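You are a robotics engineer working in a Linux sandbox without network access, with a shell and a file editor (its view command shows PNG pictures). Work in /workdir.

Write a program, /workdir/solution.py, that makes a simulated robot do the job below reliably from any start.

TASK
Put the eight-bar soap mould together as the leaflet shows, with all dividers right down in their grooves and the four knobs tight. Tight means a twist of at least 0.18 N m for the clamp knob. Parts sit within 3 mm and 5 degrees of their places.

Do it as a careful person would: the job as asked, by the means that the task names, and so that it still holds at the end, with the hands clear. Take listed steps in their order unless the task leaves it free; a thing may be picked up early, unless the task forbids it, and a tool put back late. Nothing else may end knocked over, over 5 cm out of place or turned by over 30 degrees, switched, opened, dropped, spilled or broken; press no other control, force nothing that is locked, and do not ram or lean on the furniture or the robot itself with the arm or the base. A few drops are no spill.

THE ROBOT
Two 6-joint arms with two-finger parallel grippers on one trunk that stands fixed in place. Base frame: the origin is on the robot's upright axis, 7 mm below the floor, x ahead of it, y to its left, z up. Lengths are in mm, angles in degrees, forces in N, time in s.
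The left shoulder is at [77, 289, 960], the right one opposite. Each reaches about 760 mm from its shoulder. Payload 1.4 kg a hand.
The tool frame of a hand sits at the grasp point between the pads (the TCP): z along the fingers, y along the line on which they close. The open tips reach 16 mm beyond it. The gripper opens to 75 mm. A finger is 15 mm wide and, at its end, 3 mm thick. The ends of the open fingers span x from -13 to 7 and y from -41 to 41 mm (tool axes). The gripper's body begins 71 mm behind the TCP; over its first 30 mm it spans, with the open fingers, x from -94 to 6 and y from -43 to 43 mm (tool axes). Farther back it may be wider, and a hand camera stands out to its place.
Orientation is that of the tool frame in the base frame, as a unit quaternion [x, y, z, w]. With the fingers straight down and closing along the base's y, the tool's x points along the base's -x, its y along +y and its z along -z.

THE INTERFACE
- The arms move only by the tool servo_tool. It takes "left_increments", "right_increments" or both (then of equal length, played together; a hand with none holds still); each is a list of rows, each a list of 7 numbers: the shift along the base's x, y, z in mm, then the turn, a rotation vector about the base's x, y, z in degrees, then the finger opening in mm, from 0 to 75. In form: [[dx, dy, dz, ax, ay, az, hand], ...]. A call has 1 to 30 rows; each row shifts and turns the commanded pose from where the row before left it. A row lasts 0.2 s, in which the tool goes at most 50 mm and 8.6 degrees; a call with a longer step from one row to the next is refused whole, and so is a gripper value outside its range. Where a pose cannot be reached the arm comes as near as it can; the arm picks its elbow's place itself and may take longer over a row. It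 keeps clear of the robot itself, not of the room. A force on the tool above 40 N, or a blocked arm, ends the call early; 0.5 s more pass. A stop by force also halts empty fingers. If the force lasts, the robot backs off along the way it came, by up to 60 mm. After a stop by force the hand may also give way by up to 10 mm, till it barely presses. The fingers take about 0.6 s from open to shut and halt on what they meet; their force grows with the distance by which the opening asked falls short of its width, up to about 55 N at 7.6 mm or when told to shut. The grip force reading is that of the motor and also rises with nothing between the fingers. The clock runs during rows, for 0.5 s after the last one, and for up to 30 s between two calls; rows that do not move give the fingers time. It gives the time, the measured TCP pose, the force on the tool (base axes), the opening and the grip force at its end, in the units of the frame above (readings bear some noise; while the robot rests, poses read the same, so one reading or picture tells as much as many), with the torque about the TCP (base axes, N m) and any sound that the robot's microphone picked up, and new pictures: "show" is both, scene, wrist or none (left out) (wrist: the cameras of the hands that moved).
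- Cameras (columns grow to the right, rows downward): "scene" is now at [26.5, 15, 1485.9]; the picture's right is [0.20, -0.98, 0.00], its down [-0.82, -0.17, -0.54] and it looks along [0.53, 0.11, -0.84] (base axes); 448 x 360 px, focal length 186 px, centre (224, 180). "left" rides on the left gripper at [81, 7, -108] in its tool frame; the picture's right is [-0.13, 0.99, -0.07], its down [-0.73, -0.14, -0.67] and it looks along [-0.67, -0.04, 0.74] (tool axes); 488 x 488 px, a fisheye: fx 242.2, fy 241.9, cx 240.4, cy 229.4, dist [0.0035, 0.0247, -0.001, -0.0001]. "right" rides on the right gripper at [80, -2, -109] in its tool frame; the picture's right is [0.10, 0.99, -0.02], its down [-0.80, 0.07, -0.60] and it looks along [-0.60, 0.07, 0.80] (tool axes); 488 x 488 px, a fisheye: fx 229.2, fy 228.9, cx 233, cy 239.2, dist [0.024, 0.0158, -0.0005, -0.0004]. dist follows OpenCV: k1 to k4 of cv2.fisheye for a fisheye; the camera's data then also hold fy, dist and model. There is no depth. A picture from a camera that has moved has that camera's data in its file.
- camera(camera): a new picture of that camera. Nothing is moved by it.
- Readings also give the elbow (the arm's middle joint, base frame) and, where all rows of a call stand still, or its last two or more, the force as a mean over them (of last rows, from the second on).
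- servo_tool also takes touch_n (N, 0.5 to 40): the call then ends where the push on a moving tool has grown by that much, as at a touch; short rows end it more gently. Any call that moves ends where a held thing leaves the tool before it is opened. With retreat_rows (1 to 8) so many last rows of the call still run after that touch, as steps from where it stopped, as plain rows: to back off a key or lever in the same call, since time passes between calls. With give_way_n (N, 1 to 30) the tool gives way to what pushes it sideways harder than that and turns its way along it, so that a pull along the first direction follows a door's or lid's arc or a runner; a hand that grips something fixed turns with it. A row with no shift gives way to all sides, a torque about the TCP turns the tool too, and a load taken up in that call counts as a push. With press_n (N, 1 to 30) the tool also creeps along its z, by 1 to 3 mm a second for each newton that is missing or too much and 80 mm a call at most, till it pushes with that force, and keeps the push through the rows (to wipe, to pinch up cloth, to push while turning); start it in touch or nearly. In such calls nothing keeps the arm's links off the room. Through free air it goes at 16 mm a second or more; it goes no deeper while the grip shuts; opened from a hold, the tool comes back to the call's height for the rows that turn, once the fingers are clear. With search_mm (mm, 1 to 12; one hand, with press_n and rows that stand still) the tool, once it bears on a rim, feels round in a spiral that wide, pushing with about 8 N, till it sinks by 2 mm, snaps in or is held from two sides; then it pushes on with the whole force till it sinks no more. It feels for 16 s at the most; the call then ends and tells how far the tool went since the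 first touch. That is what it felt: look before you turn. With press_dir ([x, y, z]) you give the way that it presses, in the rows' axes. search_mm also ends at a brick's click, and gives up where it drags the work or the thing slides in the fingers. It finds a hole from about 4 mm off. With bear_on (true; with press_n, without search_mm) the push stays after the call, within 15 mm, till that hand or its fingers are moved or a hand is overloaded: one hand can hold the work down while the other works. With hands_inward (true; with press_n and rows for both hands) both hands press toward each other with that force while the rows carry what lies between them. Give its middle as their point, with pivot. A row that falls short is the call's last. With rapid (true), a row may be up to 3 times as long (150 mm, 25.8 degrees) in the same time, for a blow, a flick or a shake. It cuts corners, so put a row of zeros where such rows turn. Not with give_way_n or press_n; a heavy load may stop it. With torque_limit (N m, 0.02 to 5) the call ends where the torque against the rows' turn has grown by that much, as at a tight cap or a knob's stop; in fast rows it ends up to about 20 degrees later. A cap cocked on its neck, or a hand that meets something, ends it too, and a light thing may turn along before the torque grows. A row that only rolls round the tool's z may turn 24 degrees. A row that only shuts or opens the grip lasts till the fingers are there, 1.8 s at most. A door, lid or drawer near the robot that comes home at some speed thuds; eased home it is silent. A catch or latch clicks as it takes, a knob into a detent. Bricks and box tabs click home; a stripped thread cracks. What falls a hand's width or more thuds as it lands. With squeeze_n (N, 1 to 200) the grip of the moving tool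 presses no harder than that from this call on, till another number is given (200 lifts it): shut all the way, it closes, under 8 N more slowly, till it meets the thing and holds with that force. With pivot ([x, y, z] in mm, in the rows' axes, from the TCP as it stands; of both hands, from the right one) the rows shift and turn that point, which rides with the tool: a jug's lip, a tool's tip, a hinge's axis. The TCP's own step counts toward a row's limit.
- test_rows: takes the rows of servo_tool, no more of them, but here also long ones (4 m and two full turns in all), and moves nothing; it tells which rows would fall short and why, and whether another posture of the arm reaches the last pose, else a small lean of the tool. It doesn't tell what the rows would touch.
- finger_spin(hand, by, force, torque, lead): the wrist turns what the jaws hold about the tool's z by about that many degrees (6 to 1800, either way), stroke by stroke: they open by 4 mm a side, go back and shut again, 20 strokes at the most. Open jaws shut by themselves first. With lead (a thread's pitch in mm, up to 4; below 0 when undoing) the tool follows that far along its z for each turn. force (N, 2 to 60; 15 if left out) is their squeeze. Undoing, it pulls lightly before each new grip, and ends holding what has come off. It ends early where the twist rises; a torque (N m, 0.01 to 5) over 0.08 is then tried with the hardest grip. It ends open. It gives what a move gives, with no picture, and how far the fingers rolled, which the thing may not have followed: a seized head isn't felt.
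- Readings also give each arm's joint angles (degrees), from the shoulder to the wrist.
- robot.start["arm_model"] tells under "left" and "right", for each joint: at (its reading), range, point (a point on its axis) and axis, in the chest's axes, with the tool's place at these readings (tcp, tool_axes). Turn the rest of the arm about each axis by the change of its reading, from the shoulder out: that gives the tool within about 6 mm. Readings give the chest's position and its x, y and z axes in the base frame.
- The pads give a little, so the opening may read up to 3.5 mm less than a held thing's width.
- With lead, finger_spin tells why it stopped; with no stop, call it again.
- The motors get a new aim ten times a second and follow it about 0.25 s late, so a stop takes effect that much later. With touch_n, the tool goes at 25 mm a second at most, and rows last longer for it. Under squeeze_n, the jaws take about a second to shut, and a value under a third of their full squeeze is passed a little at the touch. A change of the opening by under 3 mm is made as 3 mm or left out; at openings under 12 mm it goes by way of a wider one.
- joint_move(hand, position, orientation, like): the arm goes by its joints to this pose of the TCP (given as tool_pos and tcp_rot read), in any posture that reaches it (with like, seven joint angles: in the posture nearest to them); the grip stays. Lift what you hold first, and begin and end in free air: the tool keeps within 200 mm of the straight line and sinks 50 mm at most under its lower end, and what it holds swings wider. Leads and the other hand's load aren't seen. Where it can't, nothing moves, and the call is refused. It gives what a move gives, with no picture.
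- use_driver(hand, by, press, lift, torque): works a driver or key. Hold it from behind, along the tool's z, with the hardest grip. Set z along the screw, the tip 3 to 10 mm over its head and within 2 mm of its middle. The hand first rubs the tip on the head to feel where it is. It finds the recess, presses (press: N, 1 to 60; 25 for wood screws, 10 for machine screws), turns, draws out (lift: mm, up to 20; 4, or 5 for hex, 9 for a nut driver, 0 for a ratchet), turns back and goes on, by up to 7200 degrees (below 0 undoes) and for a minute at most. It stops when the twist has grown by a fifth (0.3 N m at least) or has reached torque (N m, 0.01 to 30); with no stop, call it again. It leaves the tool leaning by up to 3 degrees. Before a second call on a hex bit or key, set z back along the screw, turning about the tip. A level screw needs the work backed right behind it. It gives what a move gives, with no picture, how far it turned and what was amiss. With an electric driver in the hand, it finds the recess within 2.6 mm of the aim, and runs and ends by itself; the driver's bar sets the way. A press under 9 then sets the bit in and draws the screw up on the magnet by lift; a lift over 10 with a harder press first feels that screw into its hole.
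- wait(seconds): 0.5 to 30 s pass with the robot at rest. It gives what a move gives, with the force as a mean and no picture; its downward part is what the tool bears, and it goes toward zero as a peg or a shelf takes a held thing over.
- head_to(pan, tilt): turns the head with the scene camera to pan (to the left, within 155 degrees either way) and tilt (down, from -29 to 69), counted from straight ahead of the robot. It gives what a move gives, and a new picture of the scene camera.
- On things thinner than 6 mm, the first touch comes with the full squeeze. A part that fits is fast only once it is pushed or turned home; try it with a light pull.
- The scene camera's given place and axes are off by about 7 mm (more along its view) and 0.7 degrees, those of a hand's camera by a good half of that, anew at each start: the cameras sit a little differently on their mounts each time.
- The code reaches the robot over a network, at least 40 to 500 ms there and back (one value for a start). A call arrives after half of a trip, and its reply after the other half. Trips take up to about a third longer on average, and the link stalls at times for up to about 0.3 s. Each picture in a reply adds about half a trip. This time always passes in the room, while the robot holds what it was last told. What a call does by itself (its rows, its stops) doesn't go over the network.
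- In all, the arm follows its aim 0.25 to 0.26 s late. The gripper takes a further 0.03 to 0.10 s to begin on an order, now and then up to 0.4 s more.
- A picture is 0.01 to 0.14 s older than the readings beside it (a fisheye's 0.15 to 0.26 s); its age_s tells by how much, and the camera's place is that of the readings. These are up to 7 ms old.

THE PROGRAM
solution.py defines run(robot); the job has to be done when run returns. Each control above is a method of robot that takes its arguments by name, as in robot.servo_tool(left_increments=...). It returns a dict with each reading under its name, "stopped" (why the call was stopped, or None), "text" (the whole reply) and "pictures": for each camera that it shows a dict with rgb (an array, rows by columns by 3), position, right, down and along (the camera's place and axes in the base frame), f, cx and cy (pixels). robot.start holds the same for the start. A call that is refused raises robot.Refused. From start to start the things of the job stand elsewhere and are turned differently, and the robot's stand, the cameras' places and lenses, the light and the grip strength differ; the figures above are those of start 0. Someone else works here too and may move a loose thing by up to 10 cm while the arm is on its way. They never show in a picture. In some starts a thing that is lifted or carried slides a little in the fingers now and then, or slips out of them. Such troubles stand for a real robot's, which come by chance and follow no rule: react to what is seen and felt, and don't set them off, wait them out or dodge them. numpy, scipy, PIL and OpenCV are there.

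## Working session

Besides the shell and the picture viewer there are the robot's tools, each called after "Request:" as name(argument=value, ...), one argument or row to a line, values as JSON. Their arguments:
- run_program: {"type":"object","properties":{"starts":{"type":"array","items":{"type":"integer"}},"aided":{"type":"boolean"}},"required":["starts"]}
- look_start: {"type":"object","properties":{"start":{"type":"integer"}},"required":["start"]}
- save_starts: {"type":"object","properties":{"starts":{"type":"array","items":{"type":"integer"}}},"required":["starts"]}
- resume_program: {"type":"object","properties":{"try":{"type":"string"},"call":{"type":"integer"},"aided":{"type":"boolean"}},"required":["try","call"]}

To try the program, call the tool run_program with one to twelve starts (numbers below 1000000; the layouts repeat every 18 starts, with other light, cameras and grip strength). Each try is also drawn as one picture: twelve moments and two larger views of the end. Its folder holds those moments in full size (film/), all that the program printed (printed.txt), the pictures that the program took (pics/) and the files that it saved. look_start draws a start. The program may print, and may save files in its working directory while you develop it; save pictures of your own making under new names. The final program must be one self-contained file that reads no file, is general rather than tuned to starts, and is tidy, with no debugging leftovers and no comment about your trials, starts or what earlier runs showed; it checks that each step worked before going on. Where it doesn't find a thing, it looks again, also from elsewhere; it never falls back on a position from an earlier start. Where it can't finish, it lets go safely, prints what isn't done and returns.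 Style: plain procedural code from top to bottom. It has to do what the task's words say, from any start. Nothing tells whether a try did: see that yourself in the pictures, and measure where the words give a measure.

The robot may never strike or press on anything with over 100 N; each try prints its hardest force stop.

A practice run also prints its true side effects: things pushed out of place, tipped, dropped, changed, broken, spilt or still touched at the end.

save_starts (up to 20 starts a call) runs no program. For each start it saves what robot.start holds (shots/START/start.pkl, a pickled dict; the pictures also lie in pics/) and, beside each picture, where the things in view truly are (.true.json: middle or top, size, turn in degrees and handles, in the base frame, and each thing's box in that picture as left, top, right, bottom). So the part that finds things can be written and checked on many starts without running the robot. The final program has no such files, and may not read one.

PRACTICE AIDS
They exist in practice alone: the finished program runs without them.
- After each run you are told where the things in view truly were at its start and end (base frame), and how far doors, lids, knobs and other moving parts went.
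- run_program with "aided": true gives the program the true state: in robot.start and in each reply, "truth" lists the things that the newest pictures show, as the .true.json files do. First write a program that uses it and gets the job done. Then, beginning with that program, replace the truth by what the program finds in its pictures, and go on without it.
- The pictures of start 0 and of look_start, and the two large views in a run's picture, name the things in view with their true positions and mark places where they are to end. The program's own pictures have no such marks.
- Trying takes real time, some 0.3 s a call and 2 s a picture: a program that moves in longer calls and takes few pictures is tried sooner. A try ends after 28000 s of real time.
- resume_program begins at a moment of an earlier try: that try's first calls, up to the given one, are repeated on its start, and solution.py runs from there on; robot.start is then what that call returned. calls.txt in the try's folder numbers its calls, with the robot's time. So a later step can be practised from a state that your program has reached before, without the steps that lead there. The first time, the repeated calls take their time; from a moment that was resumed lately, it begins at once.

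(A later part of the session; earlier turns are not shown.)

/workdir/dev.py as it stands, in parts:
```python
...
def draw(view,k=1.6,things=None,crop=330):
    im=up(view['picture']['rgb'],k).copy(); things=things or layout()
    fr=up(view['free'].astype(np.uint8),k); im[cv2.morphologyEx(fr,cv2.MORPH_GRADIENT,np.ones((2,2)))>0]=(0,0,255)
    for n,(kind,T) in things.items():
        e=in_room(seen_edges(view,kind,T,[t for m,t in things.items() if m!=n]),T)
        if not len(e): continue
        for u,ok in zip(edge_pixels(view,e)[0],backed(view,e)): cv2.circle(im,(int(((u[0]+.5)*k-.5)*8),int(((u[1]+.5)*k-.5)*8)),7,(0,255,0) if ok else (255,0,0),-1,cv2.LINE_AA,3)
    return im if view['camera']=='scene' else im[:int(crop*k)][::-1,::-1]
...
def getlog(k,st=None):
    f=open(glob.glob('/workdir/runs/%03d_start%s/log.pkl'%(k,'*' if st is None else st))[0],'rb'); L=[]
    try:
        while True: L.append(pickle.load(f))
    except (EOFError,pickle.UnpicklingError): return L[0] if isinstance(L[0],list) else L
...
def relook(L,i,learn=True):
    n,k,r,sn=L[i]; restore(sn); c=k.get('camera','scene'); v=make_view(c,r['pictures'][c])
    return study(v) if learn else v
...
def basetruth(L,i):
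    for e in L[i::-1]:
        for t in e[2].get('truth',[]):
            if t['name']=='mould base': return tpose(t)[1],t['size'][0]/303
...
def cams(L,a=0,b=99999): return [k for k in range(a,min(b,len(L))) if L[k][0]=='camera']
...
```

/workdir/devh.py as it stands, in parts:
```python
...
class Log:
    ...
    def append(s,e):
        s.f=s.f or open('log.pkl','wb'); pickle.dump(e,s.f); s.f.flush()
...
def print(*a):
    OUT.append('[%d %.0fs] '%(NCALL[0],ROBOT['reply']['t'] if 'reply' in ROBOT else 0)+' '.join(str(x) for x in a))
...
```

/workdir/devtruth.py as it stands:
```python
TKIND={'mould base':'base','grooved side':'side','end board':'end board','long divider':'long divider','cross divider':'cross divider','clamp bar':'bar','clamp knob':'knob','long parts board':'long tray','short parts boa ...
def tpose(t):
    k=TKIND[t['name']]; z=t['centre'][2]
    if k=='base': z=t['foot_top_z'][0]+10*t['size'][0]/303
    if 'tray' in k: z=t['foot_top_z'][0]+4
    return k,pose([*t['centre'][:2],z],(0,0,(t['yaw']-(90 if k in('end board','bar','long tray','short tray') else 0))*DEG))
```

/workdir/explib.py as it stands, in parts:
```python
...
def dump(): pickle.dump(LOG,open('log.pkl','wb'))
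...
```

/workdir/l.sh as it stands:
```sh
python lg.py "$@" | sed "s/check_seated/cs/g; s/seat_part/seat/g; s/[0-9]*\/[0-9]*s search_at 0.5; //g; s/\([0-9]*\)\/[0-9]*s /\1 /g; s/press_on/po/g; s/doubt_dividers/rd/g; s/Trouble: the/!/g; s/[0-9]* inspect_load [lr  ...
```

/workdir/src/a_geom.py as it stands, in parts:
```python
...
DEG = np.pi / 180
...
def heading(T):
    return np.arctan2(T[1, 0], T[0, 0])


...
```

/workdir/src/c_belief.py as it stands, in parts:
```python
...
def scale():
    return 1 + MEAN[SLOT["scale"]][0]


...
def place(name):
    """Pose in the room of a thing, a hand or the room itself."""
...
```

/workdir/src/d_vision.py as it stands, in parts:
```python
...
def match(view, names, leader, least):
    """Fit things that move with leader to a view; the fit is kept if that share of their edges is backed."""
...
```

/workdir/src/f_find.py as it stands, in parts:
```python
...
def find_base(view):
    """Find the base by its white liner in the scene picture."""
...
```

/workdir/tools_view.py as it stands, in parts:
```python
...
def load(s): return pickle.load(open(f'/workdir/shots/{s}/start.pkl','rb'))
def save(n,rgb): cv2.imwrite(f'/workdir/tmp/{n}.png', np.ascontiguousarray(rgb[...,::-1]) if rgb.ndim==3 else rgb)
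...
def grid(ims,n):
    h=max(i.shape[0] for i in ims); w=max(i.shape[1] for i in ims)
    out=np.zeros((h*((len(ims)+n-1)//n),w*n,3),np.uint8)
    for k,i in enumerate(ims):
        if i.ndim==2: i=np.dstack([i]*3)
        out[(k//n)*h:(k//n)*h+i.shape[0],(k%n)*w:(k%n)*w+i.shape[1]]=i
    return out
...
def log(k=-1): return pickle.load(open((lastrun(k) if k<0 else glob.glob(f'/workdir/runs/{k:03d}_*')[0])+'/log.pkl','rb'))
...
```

```bash
cd /workdir && cat src/f_find.py
```

```text
# ---------------------------------------------------------------- finding things

def look_from(hand, target, offset, twist=0.0):
    """Look at target from about that offset, with the hand twisted by about that much against its arm."""
    spread = np.linspace(0, 1.5, 1500)
    eyes = target + offset + RNG.normal(size=(len(spread), 3)) * 120 * spread[:, None]
    out = eyes - ARM[hand]["root"]
    slips = RNG.normal(size=len(spread)) * spread
    yaws = np.arctan2(out[:, 1], out[:, 0]) + twist + slips
    z = unit(target - eyes)
    y = unit(np.cross(np.c_[np.cos(yaws), np.sin(yaws), 0 * yaws], z))
    poses = np.tile(np.eye(4), (len(spread), 1, 1))
    poses[:, :3] = np.stack([np.cross(y, z), y, z, eyes], -1)
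    poses = poses @ spin(1, (16 + RNG.normal(size=len(spread)) * 3 * spread) * DEG) @ pose(-ARM[hand]["mount"][:3, 3])
    q, room = reach(hand, poses)
    able = (room > 6 * DEG) & (z[:, 2] < -0.45) & (norm(eyes - target) > 0.7 * norm(offset))
    q = q[able][np.argsort((norm(eyes - target - offset) + 60 * np.abs(slips))[able])]
    for first in range(0, len(q), 30):
        clear = first + np.flatnonzero(path_clearance(hand, q[first:first + 30]) > 22)
        if len(clear):
            if not load_of(hand):
                ARM[hand]["opening"] = 75.0
            travel(hand, q[clear[0]])
            return look(hand)
    raise Trouble("the arm finds no place to look from")


def lattice(xs, ys, zs):
    return np.array(list(itertools.product(xs, ys, zs)), float)


def frame_points(x, y, z=0.0):
    """Points along the four sides of a level rectangle with that corner."""
    steps = np.linspace(-0.85, 0.85, 6)
    return np.vstack([lattice(steps * x, (-y, y), [z]), lattice((-x, x), steps * y, [z])])


def best_stance(view, shade, inner, outer, low, high):
    """The level pose between low and high (x, y, z, heading) at which inner points outshine outer ones most often."""
    draws = RNG.uniform(low, high, (12000, 4))
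    for age in range(6):
        poses = spin(2, draws[:, 3])
        poses[:, :3, 3] = draws[:, :3]
        pixels, shown = in_picture(view, apply(poses, np.vstack([inner, outer])))
        inside, outside = np.split(cv2.remap(shade, np.float32(pixels), None, cv2.INTER_LINEAR), 2, 1)
        merit = np.mean((inside - outside) / (np.abs(inside - outside) + 0.15) * shown[:, :len(inner)], 1)
        best = np.argsort(-merit)[:60]
        draws = np.repeat(draws[best], 30, 0)
        draws = np.clip(draws + RNG.normal(size=draws.shape) * [12, 12, 0, 0.1] * 0.55 ** age, low, high)
    return poses[best[0]], merit[best[0]]


def shades(view):
    """How white and how dark each pixel is."""
    red, _, blue = cv2.split(np.log(view["smooth"] + 20))
    return 2 * blue - red, -red - blue


def find_base(view):
    """Find the base by its white liner in the scene picture."""
    T, merit = best_stance(view, shades(view)[0], np.vstack([frame_points(92, 67, 10), frame_points(50, 35, 10)]),
                           np.vstack([frame_points(123, 94, 10), frame_points(133, 96, 10)]),
                           (200, -350, 750, 0), (700, 450, 750, np.pi))
    if merit > 0.6:
        add_thing("base", "base", T, [14, 14, 15, 0.05, 0.05, 3])
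    return merit > 0.6


def find_furnishings(view):
    """Find the dark trays beside the base and the white leaflet behind it in the scene picture."""
    white, dark = shades(view)
    x, y, z = *place("base")[:2, 3], bench()
    for name, side in (("long tray", 1), ("short tray", -1)):
        half, (near, far) = SHAPE[name]["half"] * scale(), sorted((y + side * 200, y + side * 500))
        T, _ = best_stance(view, dark, frame_points(*half[:2] - 9, 2 * half[2]), frame_points(*half[:2] + 10),
                           (x - 220, near, z, -0.7), (x + 220, far, z, 0.7))
        add_thing(name, name, shift(z=half[2]) @ T, [7, 7, 0.3, 0.03, 0.03, 2.5], "base")
    wide, _, high = SHAPE["leaflet"]["half"]
    sheet = shift(z=high * np.cos(LEAFLET_LEAN)) @ spin(0, -LEAFLET_LEAN)
    inner, outer = (apply(sheet @ spin(0, np.pi / 2), frame_points(wide + d, high + d)) for d in (-12, 12))
    T, _ = best_stance(view, white, inner, outer, (x + 120, y - 300, z, -2.3), (x + 450, y + 300, z, -0.8))
    add_thing("leaflet", "leaflet", T @ sheet, [0] * 6)


def straight_edges(view, around):
    """Straight edges near a point on the bench, as the rays to their two ends."""
    spots = level_grid(around, 1.0, bench() + 30)
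    flat, shown = colours(view, spots)
    found = [cv2.createLineSegmentDetector().detect(channel)[0] for channel in cv2.split(np.uint8(flat - 6))[::2]]
    ends = np.vstack([np.zeros((0, 2, 2))] + [lines.reshape(-1, 2, 2) for lines in found if lines is not None])
    columns, rows = ends.mean(1).astype(int).clip(0, len(spots) - 1).T
    ends = ends[(norm(ends[:, 0] - ends[:, 1]) > 30) & shown[rows, columns]]
    return unit(np.pad(ends, ((0, 0), (0, 0), (0, 1))) + spots[0, 0] - view["pose"][:3, 3])


def levels():
    """Heights at which a thing may rest: on the bench, a tray, the base or the mould's rim."""
    return bench() + np.array([0, 8, 20, 65]) * scale()


def poses_along(view, rays, kind, count, wild):
    """Poses that lay a long edge of a board on one of the straight edges; the share wild of them lie askew."""
    half, eye = SHAPE[kind]["half"] * scale(), view["pose"][:3, 3]
    weights = norm(rays[:, 0] - rays[:, 1])
    rays = RNG.choice(rays, count, p=weights / weights.sum())
    askew = RNG.random(count) < wild
    rolls = RNG.choice([0, np.pi / 2], count, p=[0.7, 0.3]) + askew * RNG.normal(size=count) * RNG.random(count) * 0.8
    corners = np.c_[np.zeros(count), RNG.choice([-1, 1], (count, 2))] * half
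    rise = np.sin(rolls) * corners[:, 1] + np.cos(rolls) * corners[:, 2]
    rise += np.abs(np.sin(rolls)) * half[1] + np.abs(np.cos(rolls)) * half[2]
    feet = np.repeat(RNG.choice(levels(), (count, 1), p=[0.25, 0.55, 0.1, 0.1]), 2, 1)
    feet[askew] = bench() + 70 * RNG.random((askew.sum(), 2)) ** 2
    a, b = (eye + rays[:, i] * ((feet[:, i] + rise - eye[2]) / rays[:, i, 2])[:, None] for i in (0, 1))
    x, spare = unit(b - a), half[0] - norm(b - a) / 2
    y = unit(np.cross(UP, x))
    poses = np.tile(np.eye(4), (count, 1, 1))
    poses[:, :3, :3] = np.stack([x, y, np.cross(x, y)], -1) @ spin(0, rolls)[:, :3, :3]
    poses[:, :3, 3] = ((a + b) / 2 + x * (spare * RNG.uniform(-3, 3, count).clip(-1, 1))[:, None]
                       - np.einsum("nij,nj->ni", poses[:, :3, :3], corners))
    return np.unique(poses[spare > -3], axis=0)


def colour_fit(view, kind, poses):
    """For each pose, the share of a board that shows in its own colour: teal, white or that of wood."""
    inside = lattice(np.linspace(-0.92, 0.92, 10), [0], [0]) + np.outer([1, -1] * 5, (0, 0.4, 0.4))
    points = apply(poses, inside * SHAPE[kind]["half"] * scale())
    points[..., 2] += 0.5 * (np.abs(poses[..., 2, 1:3]) @ SHAPE[kind]["half"][1:])[..., None]
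    found, shown = colours(view, points)
    red, green, blue = np.moveaxis(found, -1, 0)
    if kind == "cross divider":
        right = green > 1.08 * red
    elif kind == "long divider":
        right = (red < 1.2 * blue) & (green < 1.15 * red)
    else:
        right = red > 1.12 * blue
    return np.where(shown, right, 0.55).mean(-1)


def unhidden(view, points, things):
    return ~np.any([hidden(view["pose"][:3, 3], points, *thing) for thing in things], 0)


def marks_fit(view, kind, T, others):
    """Above 0 if the view shows a part's grooves and slots, or a knob's brass hub, where that pose has them."""
    if kind == "knob":
        points = apply(T, ring(0, 0, -9, 5)[:, :3] * scale())
        (found,), (shown,) = colours(view, points[None])
        brass = (found[:, 0] > 1.3 * found[:, 2]) & (found[:, 0] > 45)
        return np.sum((brass - 0.6) * (shown & unhidden(view, points, [(kind, T), *others])))
    marks = SHAPE[kind]["marks"] * scale()
    if not len(marks):
        return 0.0
    points = apply(T, [marks[:, :3] + np.outer(marks[:, 3] / 2 + 4, (side, 0, 0)) for side in (-1, 0, 1)])
    (before, cut, after), shown = colours(view, points)
    things = [(kind, T), *others]
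    seen = shown.all(0) & unhidden(view, points[0], things) & unhidden(view, points[2], things)
    contrast = np.minimum(norm(cut - before), norm(cut - after)) - norm(before - after)
    return np.sum((np.tanh(contrast.clip(0) / (0.12 * norm(before) + 8)) - 0.1) * seen)


def right_way_round(views, kind, T, others):
    """Of the poses that fill the same room as T, the one whose marks show best, and by how much."""
    flips = [np.eye(4), shift(z=7 * scale()) @ spin(0, np.pi)] if kind == "knob" else [np.eye(4), spin(0, np.pi)]
    merits = [sum(marks_fit(view, kind, T @ flip, others) for view in views) for flip in flips]
    return T @ flips[np.argmax(merits)], np.ptp(merits)


def prominence(points):
    """Weights for points on a board: neighbours often hide all but its top."""
    return np.where(points[..., 2] > points[..., 2].max(-1, keepdims=True) - 8, 1.0, 0.25)


def outline_fit(view, kind, poses):
    """For each pose, how well the outline of a board's box lies on edges in the picture."""
    half, signs = SHAPE[kind]["half"] * scale(), (-1, 1)
    spots = np.vstack([lattice(np.linspace(-0.95, 0.95, 12), signs, signs),
                       lattice(signs, (-0.5, 0, 0.5), signs), lattice(signs, signs, (-0.5, 0, 0.5))])
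    eyes = np.einsum("nji,nj->ni", poses[:, :3, :3], view["pose"][:3, 3] - poses[:, :3, 3]) / half
    facing = (np.trunc(spots) * eyes[:, None] > 1).any(-1)
    pixels, shown = in_picture(view, apply(poses, spots * half))
    along = in_picture(view, apply(poses, spots * half + (np.abs(spots) < 1)))[0] - pixels
    layer = np.round(np.arctan2(along[..., 0], -along[..., 1]) * 12 / np.pi).astype(int) % 12
    total = 0
    for level, chart in enumerate(edge_maps(view)[:2]):
        columns, rows = np.moveaxis((pixels / 2 ** level + 0.5).astype(int), -1, 0)
        total = total + chart[rows.clip(0, len(chart) - 1), columns.clip(0, chart.shape[1] - 1), layer].astype(float)
    weights = (facing & shown) * prominence(apply(poses, spots * half))
    return np.sum(total * weights, 1) / (weights.sum(1) + 10)


def board_guesses(views, rays, kind, wild, most):
    """The best distinct poses for a board along the first view's straight edges."""
    poses = poses_along(views[0], rays, kind, 30000, wild) if len(rays) else np.zeros((0, 4, 4))
    for view in views:
        poses = poses[colour_fit(view, kind, poses) > 0.5] if len(poses) else poses
    poses = poses[room_for(kind, poses)]
    merit = np.zeros(len(poses))
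    for view in views:
        merit += outline_fit(view, kind, poses)
        better = np.argsort(-merit)[:100 + len(poses) // 3]
        poses, merit = poses[better], merit[better]
    guesses = []
    while len(poses) and len(guesses) < most:
        T = poses[0]
        poses = poses[norm(apply(inv(T), poses[:, :3, 3]) / (25, 6, 14)) + norm(poses[:, 2, 1:3] - T[2, 1:3]) > 1]
        for flip in spin(0, [0] if kind == "bar" else [0, np.pi]):
            guesses.append(polish(views, kind, levelled(kind, T) @ flip, [8, 1, 2, 0.7, 0.4, 0.4]))
            if tilt(kind, T) > 2 * DEG:
                guesses.append(polish(views, kind, T @ flip, [8, 1.5, 2, 5, 1.2, 0.5]))
    return guesses


def knob_guesses(views, around, height, most):
    """Poses for knobs at the round spots, about that high over the bench, that have no colour of their own."""
    spots, total, count = level_grid(around, 2.0, bench() + height), 0, 0.3
    for view in views:
        found, shown = colours(view, spots)
        red, green, blue = np.moveaxis(found, -1, 0)
        plain = shown & (red < 1.1 * blue + 4) & (green < 1.15 * red)
        total, count = total + plain * np.clip((260 - blue) / 180, 0, 1), count + shown
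    roundness = cv2.GaussianBlur(total / count, (0, 0), 3.5) - 1.5 * cv2.GaussianBlur(total / count, (0, 0), 11)
    peaks = (roundness == ndimage.maximum_filter(roundness, 15)) & (roundness > 0.1) & (count > 2)
    poses = np.array([pose(spot) for spot in spots[peaks][np.argsort(-roundness[peaks])]]).reshape(-1, 4, 4)
    tilts = [spin(2, k * np.pi / 3) @ spin(0, 42 * DEG) for k in range(6)]
    tilts += [spin(2, k * np.pi / 3) @ spin(0, np.pi / 2) for k in range(3)]
    others, guesses = list(layout(FURNISHINGS).values()), []
    clear = room_for("knob", shift(z=12) @ poses) & (apply(inv(place("leaflet")), poses[:, :3, 3])[:, 1] < -5)
    for T in poses[clear][:most]:
        T = polish(views, "knob", T, [4, 4, 7, 1.5, 1.5, 20])
        guesses.append(T)
        if evidence(views, "knob", T, others) < 0.65:
            guesses += [polish(views, "knob", T @ shift(z=3.5) @ tilt @ shift(z=-3.5), [3, 3, 3, 12, 14, 15])
                        for tilt in tilts]
    return guesses


def room_for(kind, poses):
    """Which poses of a part keep its core out of the things that are known."""
    core = lattice(np.linspace(-0.9, 0.9, 9), [0], [0]) * SHAPE[kind]["half"] * scale()
    return clearance(apply(poses, core), SHAPE[kind]["half"].min() * scale(), solids(FURNISHINGS), 5.0) > -2.5


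def polish(views, kind, T, doubt):
    """The pose, within doubt of T, at which a thing best fits some views."""
    others = list(layout(FURNISHINGS).values())
    sightings = [(view, in_room(seen_edges(view, kind, T, others), T)) for view in views]
    sightings = [sighting for sighting in sightings if len(sighting[1]) > 8]
    spread = np.kron(np.diag([1, DEG]), T[:3, :3]) * doubt
    return nudge(T, best_step(sightings, T[:3, 3], spread, 900)) if sightings else T


def evidence(views, kind, T, others):
    """How well the views back a thing's edges: those along it, the few across it and those in its worst fifth."""
    edges = [seen_edges(view, kind, T, others) for view in views]
    hits = np.concatenate([backed(view, in_room(local, T)) for view, local in zip(views, edges)])
    edges = np.vstack(edges)
    if kind == "knob" or not len(edges):
        return hits.sum() / (len(hits) + 5)
    across, weights = np.abs(edges[:, 3]) < 0.7, prominence(edges[:, 1:3] @ T[:3, 1:3].T)
    fifths = np.round(edges[:, 0] / SHAPE[kind]["half"][0] * 2.49)
    shares = [(hits[part] @ weights[part] + 1) / (weights[part].sum() + 3)
              for part in (across, ~across, *(fifths == k for k in range(-2, 3)))]
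    return (shares[0] + shares[1] + min(shares[2:])) / 3


def missing(kind):
    return [name for name in NAMES[kind] if name not in BODY]


def find_parts(views, around, kinds, wild):
    """Take note of the missing parts of these kinds that the kept views show, the surest ones first."""
    at_mould = norm(around[:2] - place("base")[:2, 3]) < 190
    guesses = [(kind, polish(views, kind, shift(z=share * ENTRY[kind]) @ seat_pose(seat),
                             [1, 1, ENTRY[kind] / 5, 1, 2, 20 if kind == "knob" else 0.4]))
               for kind in kinds if at_mould for seat in free_seats(kind) for share in (0.1, 0.6)]
    for first, least in enumerate(np.linspace(0.66, 0.52, len(views))):
        turned = views[first:] + views[:first]
        for view in views:
            aim(view)
        rays = straight_edges(turned[0], around)
        for kind in filter(missing, kinds):
            if kind != "knob":
                guesses += [(kind, T) for T in board_guesses(turned, rays, kind, wild, len(missing(kind)) + 2)]
        guesses = accept(views, guesses, least)
        for height in (20, 78)[:1 + at_mould]:
            if "knob" in kinds and missing("knob") and first % 2:
                found = knob_guesses(views, around, height, len(missing("knob")) + 1)
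                accept(views, [("knob", T) for T in found], least - 0.1)


def accept(views, guesses, least):
    """Take note of the guesses that the views back at least so well; gives those that are still open."""
    tried = []
    while True:
        others = list(layout(FURNISHINGS).values())
        guesses = [(kind, T) for kind, T in guesses if missing(kind) and room_for(kind, T)]
        merits = [evidence(views, kind, T, others) - min(tilt(kind, T), 0.08) for kind, T in guesses]
        if max(merits, default=0) < least - 0.15:
            return tried + [guess for guess, merit in zip(guesses, merits) if merit > 0.35]
        kind, T = guesses.pop(int(np.argmax(merits)))
        name, mean, cov = missing(kind)[0], MEAN.copy(), COV.copy()
        merit = enrol(views, name, kind, right_way_round(views, kind, T, others)[0])
        if merit < least + min(tilt(kind, T), 0.06) or is_double(name):
            tried.append((kind, T))
            forget(name)
            MEAN[:], COV[:] = mean, cov
            for view in views:
                aim(view)


def is_double(name):
    """Whether a part has been noted in the place of another one of its kind."""
    others = [other for other in NAMES[BODY[name]["kind"]] if other in BODY and other != name]
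    return any(norm((inv(place(other)) @ place(name))[:3, 3] / (0.7 * half_size(name) + 3)) < 1 for other in others)


def enrol(views, name, kind, T):
    """Take note of a part at T, fit it to the kept views and tell how well they back it."""
    add_thing(name, kind, T, [1.5, 1, 1.5, 2, 0.7, 0.4] if kind != "knob" else [1, 1, 1.5, 1.5, 1.5, 6], "base")
    for view in views:
        match(view, [name], name, 0.35)
    for view in views:
        aim(view)
    return evidence(views, kind, place(name), list(layout([name, *FURNISHINGS]).values()))


def colours(view, points):
    """The colours at points (n, m, 3) in the room, and which of the points are in the picture."""
    pixels, shown = in_picture(view, points)
    found = cv2.remap(view["smooth"], np.float32(pixels), None, cv2.INTER_LINEAR)
    return found / WHITE.get(view["camera"], 1) + 6, shown


def learn_white(views):
    """Take a camera's colour cast from the bare liner, in the view that shows it least bright."""
    samples = [colours(view, apply(place("base"), frame_points(70, 50, LINER[2]))[None]) for view in views]
    white = min((np.median(found[shown], 0) for found, shown in samples if shown.any()), key=np.sum)
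    WHITE[views[0]["camera"]] = white / white.min()


def level_grid(around, step, height):
    steps = np.arange(-270, 270, step)
    xs, ys = np.meshgrid(around[0] + steps, around[1] + steps)
    return np.stack([xs, ys, np.full_like(xs, height)], -1)


def levelled(kind, T):
    """The nearest pose in which a part lies square on one of its faces, with its top where it was."""
    axis = 2 if kind == "knob" else 1 + np.argmax(np.abs(T[2, 1:3]))
    upward = T[:3, axis] * np.sign(T[2, axis])
    top = T[:3, 3] + upward * SHAPE[kind]["half"][axis] * scale()
    return pose(top, unit(np.cross(upward, UP)) * np.arccos(min(upward[2], 1))) @ pose(-top) @ T


def tilt(kind, T):
    return norm(gap(T, levelled(kind, T))[3:])


def views_of(hand, target, stances):
    """Kept views of target from each offset and twist (degrees), which are mirrored for the right hand."""
    views = []
    for x, y, z, twist in stances:
        try:
            view = look_from(hand, target, np.array([x, y * SIGN[hand], z]), twist * DEG * SIGN[hand])
        except Trouble:
            continue
        views.append(keep(view, len(views)))
    return views


def seat_on_level(name):
    """A knob that stands upright stands on one of the known levels."""
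    T, height = place(name), half_size(name)[2]
    foot = levels()[np.argmin(np.abs(levels() + height - T[2, 3]))]
    if tilt("knob", T) < 6 * DEG and abs(foot + height - T[2, 3]) < 3:
        standing = shift(z=foot + height - T[2, 3]) @ levelled("knob", T)
        assume(name, standing, "base", [np.inf, np.inf, 0.4, 1, 1, np.inf])


def search_at(around, kinds, wild):
    """Look closely at a part of the bench, drop what is no longer there and note the missing parts of these kinds."""
    hand = nearer_hand(around)
    park(OTHER[hand])
    target = np.r_[around[:2], bench() + 30]
    views = views_of(hand, target, [(-60, 0, 250, -70), (-70, -70, 290, 0), (-70, 70, 290, 0), (20, 50, 260, -15)])
    if len(views) < 3:
        return
    for view in views:
        aim(view)
    for name in [name for kind in SEATS for name in loose(kind)]:
        shown = sum(view["backing"].get(name, (0, 0))[1] > 25 for view in views)
        if shown > 2 and norm(place(name)[:3, 3] - target) < 180 and not any(shows(view, name) for view in views):
            kinds = [*kinds, BODY[name]["kind"]]
            lose(name)
    before = set(BODY)
    find_parts(views, target, sorted(set(kinds)), wild)
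    for name in set(NAMES["knob"]) & set(BODY) - before:
        seat_on_level(name)
    for name in FURNISHINGS[:2]:
        if norm(place(name)[:3, 3] - target) < 120:
            others = list(layout(FURNISHINGS).values())
            fits = [place(name)] + [polish(views, name, place(name), [12, 12, 0, 0, 0, 3]) for _ in range(2)]
            set_place(name, max(fits, key=lambda T: evidence(views, name, T, others)), None)


def loose(kind):
    return [name for name in NAMES[kind] if name in BODY and BODY[name]["parent"] is None]


def lose(name):
    """Note that a part is not where it was thought to be."""
    LAST_SEEN[BODY[name]["kind"]] = place(name)[:2, 3]
    forget(name)


def search_for(kind):
    """Look for a part of a kind, first where one was last seen and then all over the bench."""
    count, first = len(missing(kind)), LAST_SEEN[kind]
    spots = lattice((280, 430, 570), place("base")[1, 3] + np.arange(-510, 511, 170), [0])[:, :2]
    for spot in [first, first + RNG.normal(size=2) * 30, *spots[np.argsort(norm(spots - first))]]:
        search_at(spot, [kind], 0.5)
        if len(missing(kind)) < count:
            return
    raise Trouble(f"no {kind} is to be seen")


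def find_base_again():
    """Find the base, with all that is on it, after it has been moved."""
    hand = nearer_hand(place("base")[:3, 3])
    park(OTHER[hand])
    for doubt in (12, 40, 50, 60):
        loosen("base", [doubt, doubt, 0.3, 0.03, 0.03, doubt / 4])
        if all(shows(look_from(hand, place("base")[:3, 3], RNG.normal(size=3) * 25 + (-70, y, 310)), "base")
               for y in (-50, 50)):
            return
    raise Trouble("the base is not to be seen")


def nearer_hand(point):
    return "left" if point[1] > 0 else "right"


def learn_arm(hand):
    """Learn an arm's errors from three views of the base; they count only if all three fit."""
    stances = np.array([(-80, 60, 300, 0), (-30, 0, 270, -50), (-130, 130, 240, 50)], float)
    mean, cov = MEAN.copy(), COV.copy()
    park(OTHER[hand])
    for least in (0.7, 0.67, 0.64, 0.6, 0.56):
        views = views_of(hand, place("base")[:3, 3], stances)
        if sum(view["backing"].get("base", [0])[0] > least for view in views) == len(stances):
            return learn_white(views)
        MEAN[:], COV[:] = mean, cov
        stances = np.roll(stances, 1, 0) + RNG.normal(size=stances.shape) * 12
    raise Trouble("the base is not to be seen")


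def survey():
    """Find everything on the bench, and learn each arm's errors from views of the base."""
    for hand in HANDS:
        park(hand, 35 * DEG)
    for pan, dip in ((8, 56), (25, 50), (-12, 50)):
        order("head_to", pan=pan, tilt=dip)
        scene = snapshot_of("scene")
        if find_base(scene):
            break
    else:
        raise Trouble("the base is not to be seen")
    find_furnishings(scene)
    for hand in HANDS[::-1]:
        learn_arm(hand)
    match(scene, ["base"], "base", 0.4)
    find_furnishings(scene)
    ROBOT["bench edge"] = find_bench_edge(scene)
    for tray, kinds in (("long tray", ["side", "long divider", "bar"]),
                        ("short tray", ["end board", "cross divider", "knob"])):
        spot = place(tray)[:2, 3] - (15, 0)
        LAST_SEEN.update({kind: spot - (130 * (kind == "knob"), 0) for kind in kinds})
        search_at(spot, kinds, 0.15)


def find_bench_edge(view):
    """Find the bench's near edge in the scene picture: the longest and strongest straight edge before the base."""
    base, lengths = place("base"), lattice([0], np.arange(-400, 401, 16), [0])
    turns, distances, _ = lattice(np.arange(-30, 30.1, 0.5) * DEG, np.arange(100, 400, 2), [0]).T
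    lines = shift(*base[:2, 3], bench()) @ spin(2, turns)
    lines[:, :3, 3] -= lines[:, :3, 0] * distances[:, None]
    corners = np.vstack([apply(place(name), lattice((-1, 1), (-1, 1), [0]) * half_size(name))
                         for name in ("base", *FURNISHINGS[:2])])
    lines = lines[apply(inv(lines), corners)[..., 0].min(1) > 0]
    (outer, _), (inner, shown) = (in_picture(view, apply(lines, lengths + (x, 0, 0))) for x in (-5, 10))
    outside, inside = (np.log(cv2.remap(view["smooth"], np.float32(p), None, cv2.INTER_LINEAR) + 20)
                       for p in (outer, inner))
    step = (inside - outside).clip(-0.5, 0.5) * shown[..., None]
    return lines[norm(step.mean(1)).argmax()]
```

```bash
cd /workdir && ./l.sh 022 79 0 45 l | cut -c1-3000; ls runs/022_start79/pics | head -40; cat dev.py | head -120
```

```text
0 survey
4 learn_arm r
    #7 r bae:0.41/502
    #9 r bae:0.45/457
    #12 r bae:0.51/464
    #14 r bae:0.46/463
    #16 r bae:0.41/505
    #18 r bae:0.47/469
    #20 r bae:0.49/424
    #23 r bae:0.25/418
    #25 r bae:0.34/573
    #27 r bae:0.39/589
    #29 r bae:0.43/480
    #32 r bae:0.28/496
    #34 r bae:0.40/470
    #36 r bae:0.50/497
    #38 r bae:0.20/461
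38 ! base is not to be seen
40 survey
45 learn_arm r
000_left.json
000_left.png
000_right.json
000_right.png
000_scene.json
000_scene.png
004_scene.json
004_scene.png
005_scene.json
005_scene.png
009_right.json
009_right.png
011_right.json
011_right.png
016_right.json
016_right.png
019_right.json
019_right.png
022_right.json
022_right.png
025_right.json
025_right.png
027_right.json
027_right.png
031_right.json
031_right.png
034_right.json
034_right.png
036_right.json
036_right.png
039_right.json
039_right.png
043_right.json
043_right.png
046_right.json
046_right.png
049_right.json
049_right.png
051_right.json
051_right.png
# loads the source modules into one namespace for offline work
import os
os.environ.setdefault('OPENBLAS_NUM_THREADS','1')
import glob,pickle,time,sys
for _f in sorted(glob.glob('/workdir/src/*.py')): exec(compile(open(_f).read(),_f,'exec'))
from tools_view import load,truth,save,up,grid,plot
np.set_printoptions(precision=2,suppress=True,linewidth=200)
exec(open('/workdir/devtruth.py').read())
def draw(view,k=1.6,things=None,crop=330):
    im=up(view['picture']['rgb'],k).copy(); things=things or layout()
    fr=up(view['free'].astype(np.uint8),k); im[cv2.morphologyEx(fr,cv2.MORPH_GRADIENT,np.ones((2,2)))>0]=(0,0,255)
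    for n,(kind,T) in things.items():
        e=in_room(seen_edges(view,kind,T,[t for m,t in things.items() if m!=n]),T)
        if not len(e): continue
        for u,ok in zip(edge_pixels(view,e)[0],backed(view,e)): cv2.circle(im,(int(((u[0]+.5)*k-.5)*8),int(((u[1]+.5)*k-.5)*8)),7,(0,255,0) if ok else (255,0,0),-1,cv2.LINE_AA,3)
    return im if view['camera']=='scene' else im[:int(crop*k)][::-1,::-1]
COV0=COV.copy()
def reset():
    COV[:]=COV0; MEAN[:]=0; BODY.clear(); WHITE.clear()
import zlib
def getlog(k,st=None):
    f=open(glob.glob('/workdir/runs/%03d_start%s/log.pkl'%(k,'*' if st is None else st))[0],'rb'); L=[]
    try:
        while True: L.append(pickle.load(f))
    except (EOFError,pickle.UnpicklingError): return L[0] if isinstance(L[0],list) else L
def restore(b):
    s=pickle.loads(zlib.decompress(b)); n=len(s['MEAN']); MEAN[:]=0; COV[:]=0; MEAN[:n]=s['MEAN']; COV[:n,:n]=s['COV']; BODY.clear(); BODY.update(s['BODY']); ROBOT.update(s['ROBOT']); WHITE.update(s.get('WHITE',{})); LAST_SEEN.update(s.get('LAST_SEEN',{}))
    for h in HANDS: ARM[h].clear(); ARM[h].update(s['ARM'][h])
def moves(L):
    class R: start=L[0][2]
    wake(R); C={h:forward(h,ARM[h]['read']) for h in HANDS}; Q={h:ARM[h]['read'] for h in HANDS}; out=[]
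    for i,e in enumerate(L):
        n,k,r=e[:3]
        if n!='servo_tool': continue
        for h in HANDS:
            if h+'_increments' in k:
                c=[C[h]]
                for row in k[h+'_increments']: c.append(nudge(c[-1],np.array(row[:6])*[1,1,1,DEG,DEG,DEG]))
                C[h]=c[-1]; q=read_joints(h,r); p,a=joint_lines(h,arm_frames(h,q)); tcp=forward(h,q)[:3,3]
                tau=np.cross(a,tcp-p)@r[h+'_force']/1000+a@r[h+'_wrist_torque']
                out.append(dict(i=i,h=h,c=inverse(h,np.array(c))[0]/DEG,q0=Q[h]/DEG,q1=q/DEG,tau=tau,r=r))
            Q[h]=read_joints(h,r)
    return out
def scat(sets,lim,w=330,title='',ylim=None):
    im=np.full((w,w,3),255,np.uint8); ylim=ylim or lim; f=lambda x,y:(int(w/2+x/lim*w/2),int(w/2-y/ylim*w/2))
    for g in np.arange(-10,10.1,.5): cv2.line(im,f(g,-ylim),f(g,ylim),(225,)*3 if g else (0,0,0)); cv2.line(im,f(-lim,g),f(lim,g),(225,)*3 if g else (0,0,0))
    for (X,Y),c in zip(sets,[(255,0,0),(0,150,0),(0,0,255),(200,0,200)]):
        for x,y in zip(X,Y): cv2.circle(im,f(np.clip(x,-lim*.98,lim*.98),y),2,c,-1)
    cv2.putText(im,title,(5,14),0,.5,(0,0,0)); cv2.rectangle(im,(0,0),(w-1,w-1),(0,0,0)); return im
def relook(L,i,learn=True):
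    n,k,r,sn=L[i]; restore(sn); c=k.get('camera','scene'); v=make_view(c,r['pictures'][c])
    return study(v) if learn else v
def raw(L,i): return L[i][2]['pictures'][L[i][1].get('camera','scene')]['rgb']
def sub(f,a,b,n=1):
    f=glob.glob('/workdir/src/%s*'%f)[0] if len(f)==1 else f
    s=open(f).read(); assert s.count(a)>=1,(f,a); open(f,'w').write(s.replace(a,b,n))
def alltruth(L,upto=40):
    out=[]
    for e in L[:upto]:
        for t in e[2].get('truth',[]):
            if not any(o['name']==t['name'] and norm(np.subtract(o['centre'],t['centre']))<6 for o in out): out.append(t)
    return out
def replay(L):
    """yields (i,camera,picture) while following the readings"""
    class R: start=L[0][2]
    reset(); wake(R)
    for i,e in enumerate(L):
        n,k,r=e[:3]
        if n=='servo_tool':
            ROBOT['reply']=r
            for h in HANDS: note_joints(h,read_joints(h,r)); ARM[h]['width']=r[h+'_grip_width']
        if n=='camera': yield i,k['camera'],r['pictures'][k['camera']]
SETS=[(13,s) for s in (180,181,183,184,185,188,189,190,194,195)]+[(12,0),(12,1),(12,2)]
def track(L,kinds,a=0,b=99999,tol=0.9):
    """prints each new true place of these kinds"""
    seen=[]
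    for i,e in enumerate(L):
        if e[0] not in('camera','start'): continue
        for t in e[2].get('truth',[]):
            k=TKIND.get(t['name'])
            if k in kinds and not any(o['name']==t['name'] and norm(np.r_[np.subtract(o['centre'],t['centre'])*(.4,.4,1),np.subtract(o['foot_top_z'],t['foot_top_z'])*.5])<tol for o in seen):
                seen.append(t)
                if a<=i<=b: print('#%d'%i,k[:5],np.round(t['centre'],1),t['foot_top_z'],int(t['yaw']),end='; ')
    print()
def basetruth(L,i):
    for e in L[i::-1]:
        for t in e[2].get('truth',[]):
            if t['name']=='mould base': return tpose(t)[1],t['size'][0]/303
def onbase(L,a,b,kinds=None,every=False):
    """true poses in the base's axes (nominal mm) of parts over the base, whenever they change"""
    last=[];lb=None
    for i in range(a,min(b,len(L))):
        e=L[i]; B,s=basetruth(L,i); o=[]
        for t in e[2].get('truth',[]):
            k=TKIND.get(t['name']); p=apply(inv(B),[t['centre']])[0]/s
            if k in (kinds or SEATS) and abs(p[0])<170 and abs(p[1])<130:
                o.append((k[0].upper(),np.r_[p[:2],p[2]-SEATS[k][0][2,3],(t['yaw']-heading(B)/DEG+45)%90-45 if k!='knob' else 0,t['tilt']]))
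        new=[x for x in o if not any(y[0]==x[0] and np.abs(x[1]-y[1]).max()<1.6 for y in last)]
        mv=lb is not None and norm(gap(lb,B)*[1,1,1,60,60,60])>1.6
        if lb is None or mv: lb=B
        rows=e[1].get('left_increments',e[1].get('right_increments',[]))
        if (new or mv) and i>a: print('#%d(%d)'%(i,len(rows)),*['%s[%.0f %.0f %.0f y%.0f t%.0f]'%(x[0],*x[1]) for x in new],'base%s'%B[:2,3] if mv else '',end='| ')
        last=[y for y in last if not any(y[0]==x[0] and norm(x[1][:2]-y[1][:2])<20 for x in new)]+new
    print('\n')
def state_at(L,i):
    """belief just after call i, from the last picture before it"""
    j=max(k for k in range(i+1) if L[k][0]=='camera'); v=relook(L,j)
    for e in L[j+1:i+1]:
        ROBOT['reply']=e[2]
        for h in HANDS: note_joints(h,read_joints(h,e[2])); ARM[h]['width']=e[2][h+'_grip_width']
    return v
def events(k,st,word):
    import re
    return [(int(m[1]),m[2]) for m in (re.match(r'\[(\d+) \d+s\] %s ?(.*)'%word,l) for l in open('/workdir/runs/%03d_start%d/out.txt'%(k,st))) if m]
def nearest(e,kind,p):
    c=[t for t in e[2].get('truth',[]) if TKIND.get(t['name'])==kind]
    return min(c,key=lambda t:norm(np.subtract(t['centre'],p))) if c else None
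def cams(L,a=0,b=99999): return [k for k in range(a,min(b,len(L))) if L[k][0]=='camera']
def trace(L,a,b,kind,step=1):
    for i in range(a,min(b,len(L)),step):
```

```bash
cd /workdir && cat > t79.py <<'E'
from dev import *
L=getlog(22,79)
c=cams(L,0,45); print(c)
ims=[]
for i in c[:4]:
    cam=L[i][1].get('camera')
    v=relook(L,i,cam!='scene')
    if cam=='scene':
        print(find_base(v)); print(place('base')[:3,3],heading(place('base'))/DEG); B,s=basetruth(L,i); print('true',B[:3,3],heading(B)/DEG,s)
        ims.append(draw(v,1.7))
    else:
        print(i,place('base')[:3,3],heading(place('base'))/DEG,scale())
        ims.append(draw(v,1.56,crop=392))
save('a',grid([cv2.resize(np.ascontiguousarray(i),(760,612)) for i in ims],2))
E
python t79.py
```

```text
[4, 7, 9, 12, 14, 16, 18, 20, 23, 25, 27, 29, 32, 34, 36, 38]
True
[ 384.61 -253.02  750.  ] 103.46615965535342
true [377.   251.   759.31] -74.0 0.9306930693069307
7 [ 384.77 -253.24  750.  ] 103.45836388209912 1.0
9 [ 384.77 -253.24  750.  ] 103.45836388209912 1.0
12 [ 356.57 -235.96  735.7 ] 97.81601464121707 0.9512943412553625
```

View /workdir/tmp/a.png

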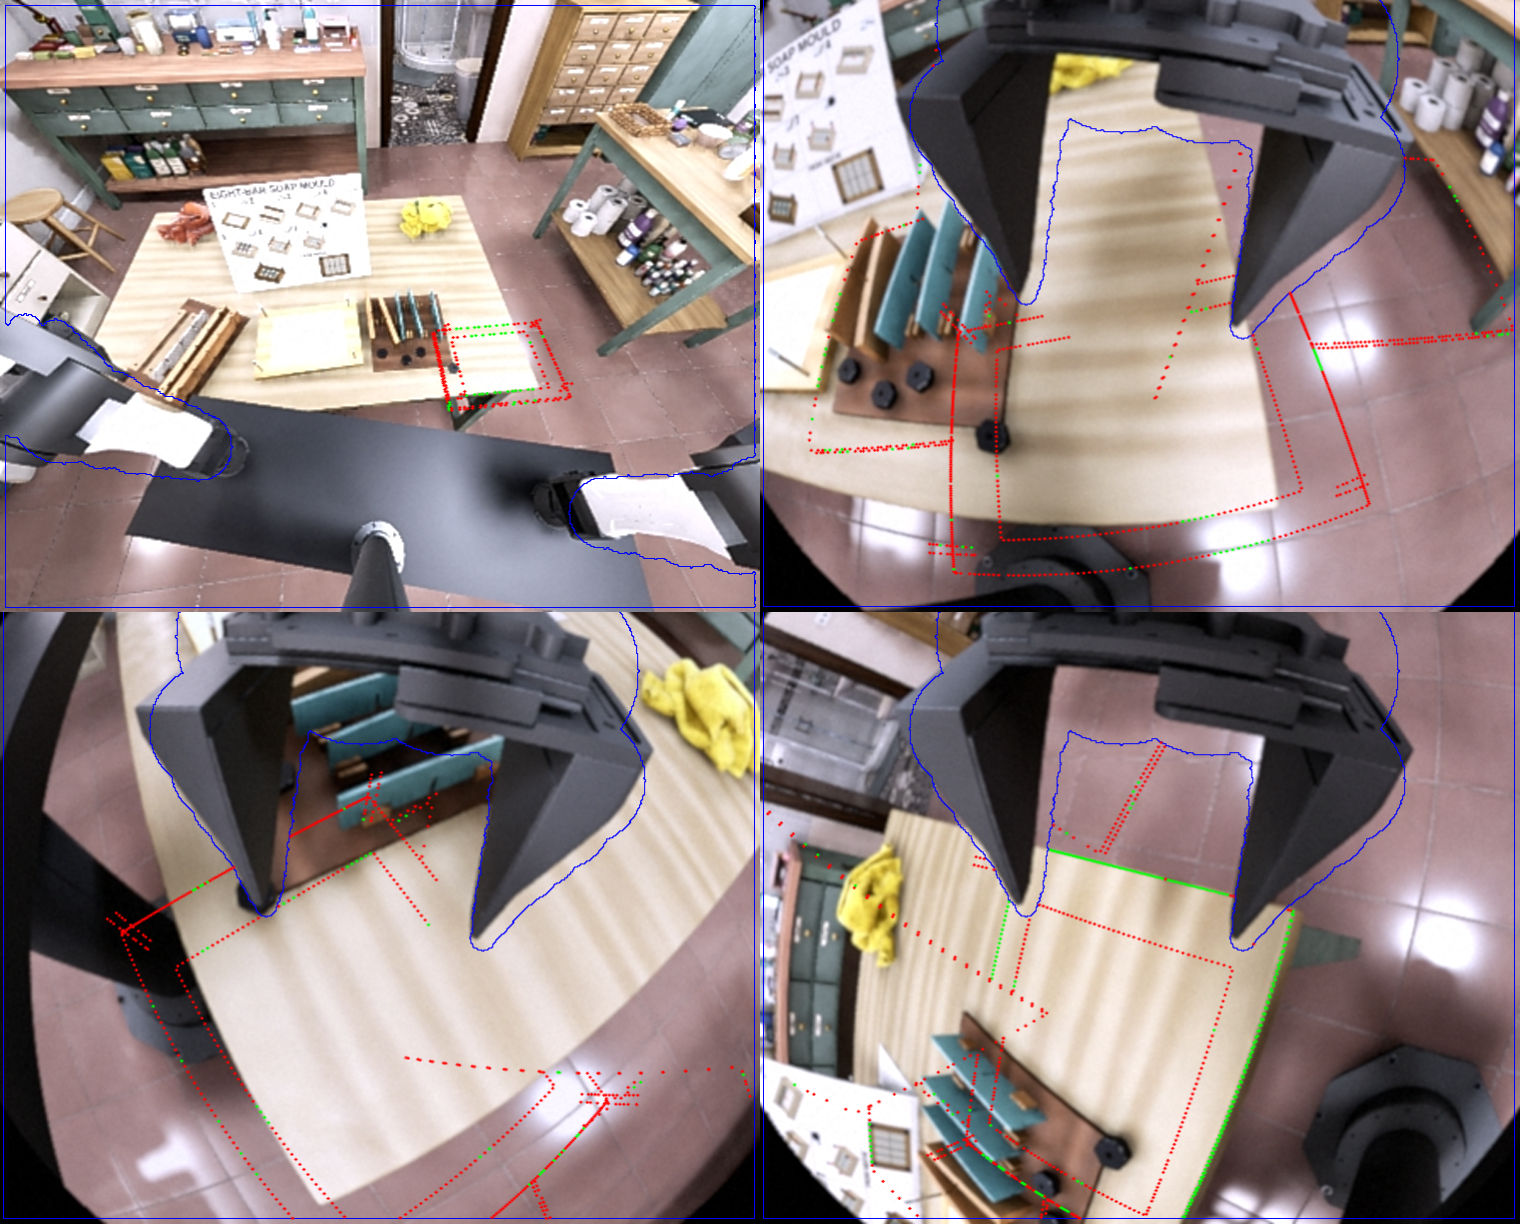

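```bash
cd /workdir && cat > t_sc2.py <<'E'
from dev import *
import re
out=[]
for d in sorted(glob.glob('runs/0*_start*')):
    k,st=map(int,re.match(r'runs/(\d+)_start(\d+)',d).groups())
    if k<12 or not os.path.exists(d+'/log.pkl'): continue
    f=open(d+'/log.pkl','rb'); L=[]
    try:
        while len(L)<12:
            x=pickle.load(f)
            if isinstance(x,list): L=x[:12]; break
            L.append(x)
    except Exception as e: pass
    c=[i for i in cams(L) if L[i][1].get('camera')=='scene']
    if not c: continue
    bt=basetruth(L,c[0])
    if bt is None: continue
    if any(o[1]==st for o in out): out=[o for o in out if o[1]!=st]
    out.append((k,st,L[c[0]],bt))
pickle.dump(out,open('tmp/scenes.pkl','wb')); print(len(out),[o[1] for o in out])
E
python t_sc2.py; cat src/i_job.py
```

```text
85 [180, 181, 183, 184, 185, 187, 188, 189, 190, 193, 194, 195, 1, 2, 3, 4, 6, 9, 0, 10, 12, 13, 14, 15, 16, 17, 5, 7, 8, 20, 21, 22, 24, 27, 29, 30, 31, 32, 33, 34, 35, 36, 37, 38, 39, 41, 42, 43, 44, 45, 46, 52, 53, 40, 47, 51, 56, 57, 60, 61, 64, 71, 106, 48, 50, 54, 55, 58, 59, 62, 63, 70, 88, 49, 65, 66, 67, 69, 74, 75, 78, 79, 81, 82, 89]
# ---------------------------------------------------------------- the job

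def finished(kind):
    return sum(BODY[name].get("home", False) for name in seated(kind))


def take_stock(kind):
    """Count the loose parts that lie in a seat as seated, and those that could not be taken as lost."""
    for name in loose(kind):
        seats = [seat for seat in free_seats(kind) if has_entered(name, seat)]
        if seats:
            BODY[name]["seat"] = seats[0]
            attach(name, "base")
        elif BODY[name].get("suspect"):
            lose(name)


def advance(kind, whim):
    """Do the next step toward getting one more part of a kind home."""
    take_stock(kind)
    held = [name for name in map(load_of, HANDS) if name]
    for name in seated(kind):
        if not held and not BODY[name].get("home"):
            if kind == "knob":
                tighten(name)
            else:
                check_seated(name)
            BODY[name]["home"] = True
            return
    if not held and missing(kind):
        return search_for(kind)
    steps = {name: next_step(name, free_seats(kind), whim, False) for name in held or loose(kind)}
    if min(step["cost"] for step in steps.values()) > 6:
        steps = {name: next_step(name, free_seats(kind), whim, True) for name in steps}
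    name = min(steps, key=lambda key: steps[key]["cost"])
    step = steps[name]
    if np.isinf(step["cost"]) or BODY[name].get("failures", 0) >= 2:
        if held:
            put_away(step["hand"])
        else:
            lose(name)
        raise Trouble(f"there is no way to get a {kind} to its seat")
    if step["do"] == "take":
        take(name, step["hand"], step["grip"])
    elif step["do"] == "rest":
        rest(step["hand"], name, step["spot"])
    elif step["do"] == "pass":
        hand_over(step["hand"], name, step["spot"], step["grip"])
    else:
        seat_part(step["hand"], name, step["spot"])


def recover(trouble):
    """Get both hands clear after a trouble. A part that is in its seat stays there."""
    for hand in HANDS:
        name = load_of(hand)
        if name:
            order("wait", seconds=0.6)
            if not still_holds(hand):
                lose(name)
            elif "seat" in BODY[name] and has_entered(name, BODY[name]["seat"]):
                let_go(hand, name, "base")
    for hand in sorted(HANDS, key=lambda hand: bool(load_of(hand))):
        back_off(hand)
    if str(trouble) == BASE_MOVED:
        find_base_again()


def persist(step, done, patience):
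    """Repeat step(number of troubles so far) till done(), recovering from each trouble. Tells whether it got there."""
    troubles, pending = 0, None
    for _ in range(12 * patience):
        try:
            if pending:
                trouble, pending = pending, None
                recover(trouble)
            elif done() or troubles > patience:
                break
            else:
                step(troubles)
        except (Trouble, ROBOT["robot"].Refused, ValueError) as trouble:
            print("Trouble:", trouble)
            troubles, pending = troubles + 1, trouble if troubles <= patience else None
    return done()


def complete(wanted):
    """Get so many parts of each kind home, in the leaflet's order."""
    def due():
        held = [BODY[name]["kind"] for name in map(load_of, HANDS) if name]
        return held + [kind for kind, count in wanted.items() if finished(kind) < count]

    if not persist(lambda troubles: advance(due()[0], min(troubles, 3)), lambda: not due(), 12):
        raise Trouble(f"a {due()[0]} could not be put in")


def doubt_dividers(limit):
    """Work on the knobs shakes the dividers up: those that seem more than limit mm high are to be seen to again."""
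    for name in seated("long divider") + seated("cross divider"):
        BODY[name]["home"] = misfit(name, BODY[name]["seat"])[1].mean() < limit


def bring_base_in_reach():
    for _ in range(3):
        goals = [better_stand()]
        if goals[0] is None:
            break
        persist(lambda _: draw_base(goals.pop()), lambda: not goals, 1)


def assemble():
    if not persist(lambda _: survey(), lambda: len(LAST_SEEN) == len(SEATS), 3):
        raise Trouble("the kit was not found")
    bring_base_in_reach()
    wanted = {}
    for kind in SEATS:
        for count in range(COUNT[kind]):
            if kind == "knob":
                doubt_dividers(1.0)
            wanted[kind] = count + 1
            complete(wanted)
    doubt_dividers(-np.inf)
    complete(wanted)


def run(robot):
    wake(robot)
    try:
        assemble()
    except Trouble as trouble:
        print("Giving up:", trouble)
    for hand in sorted(HANDS, key=lambda hand: bool(load_of(hand))):
        persist(lambda _: put_away(hand), lambda: not load_of(hand), 3)
        for action in (back_off, park):
            with contextlib.suppress(Trouble, robot.Refused):
                action(hand)
    for kind in SEATS:
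        if finished(kind) < COUNT[kind]:
            print(f"Not done: {COUNT[kind] - finished(kind)} x {kind}")
```

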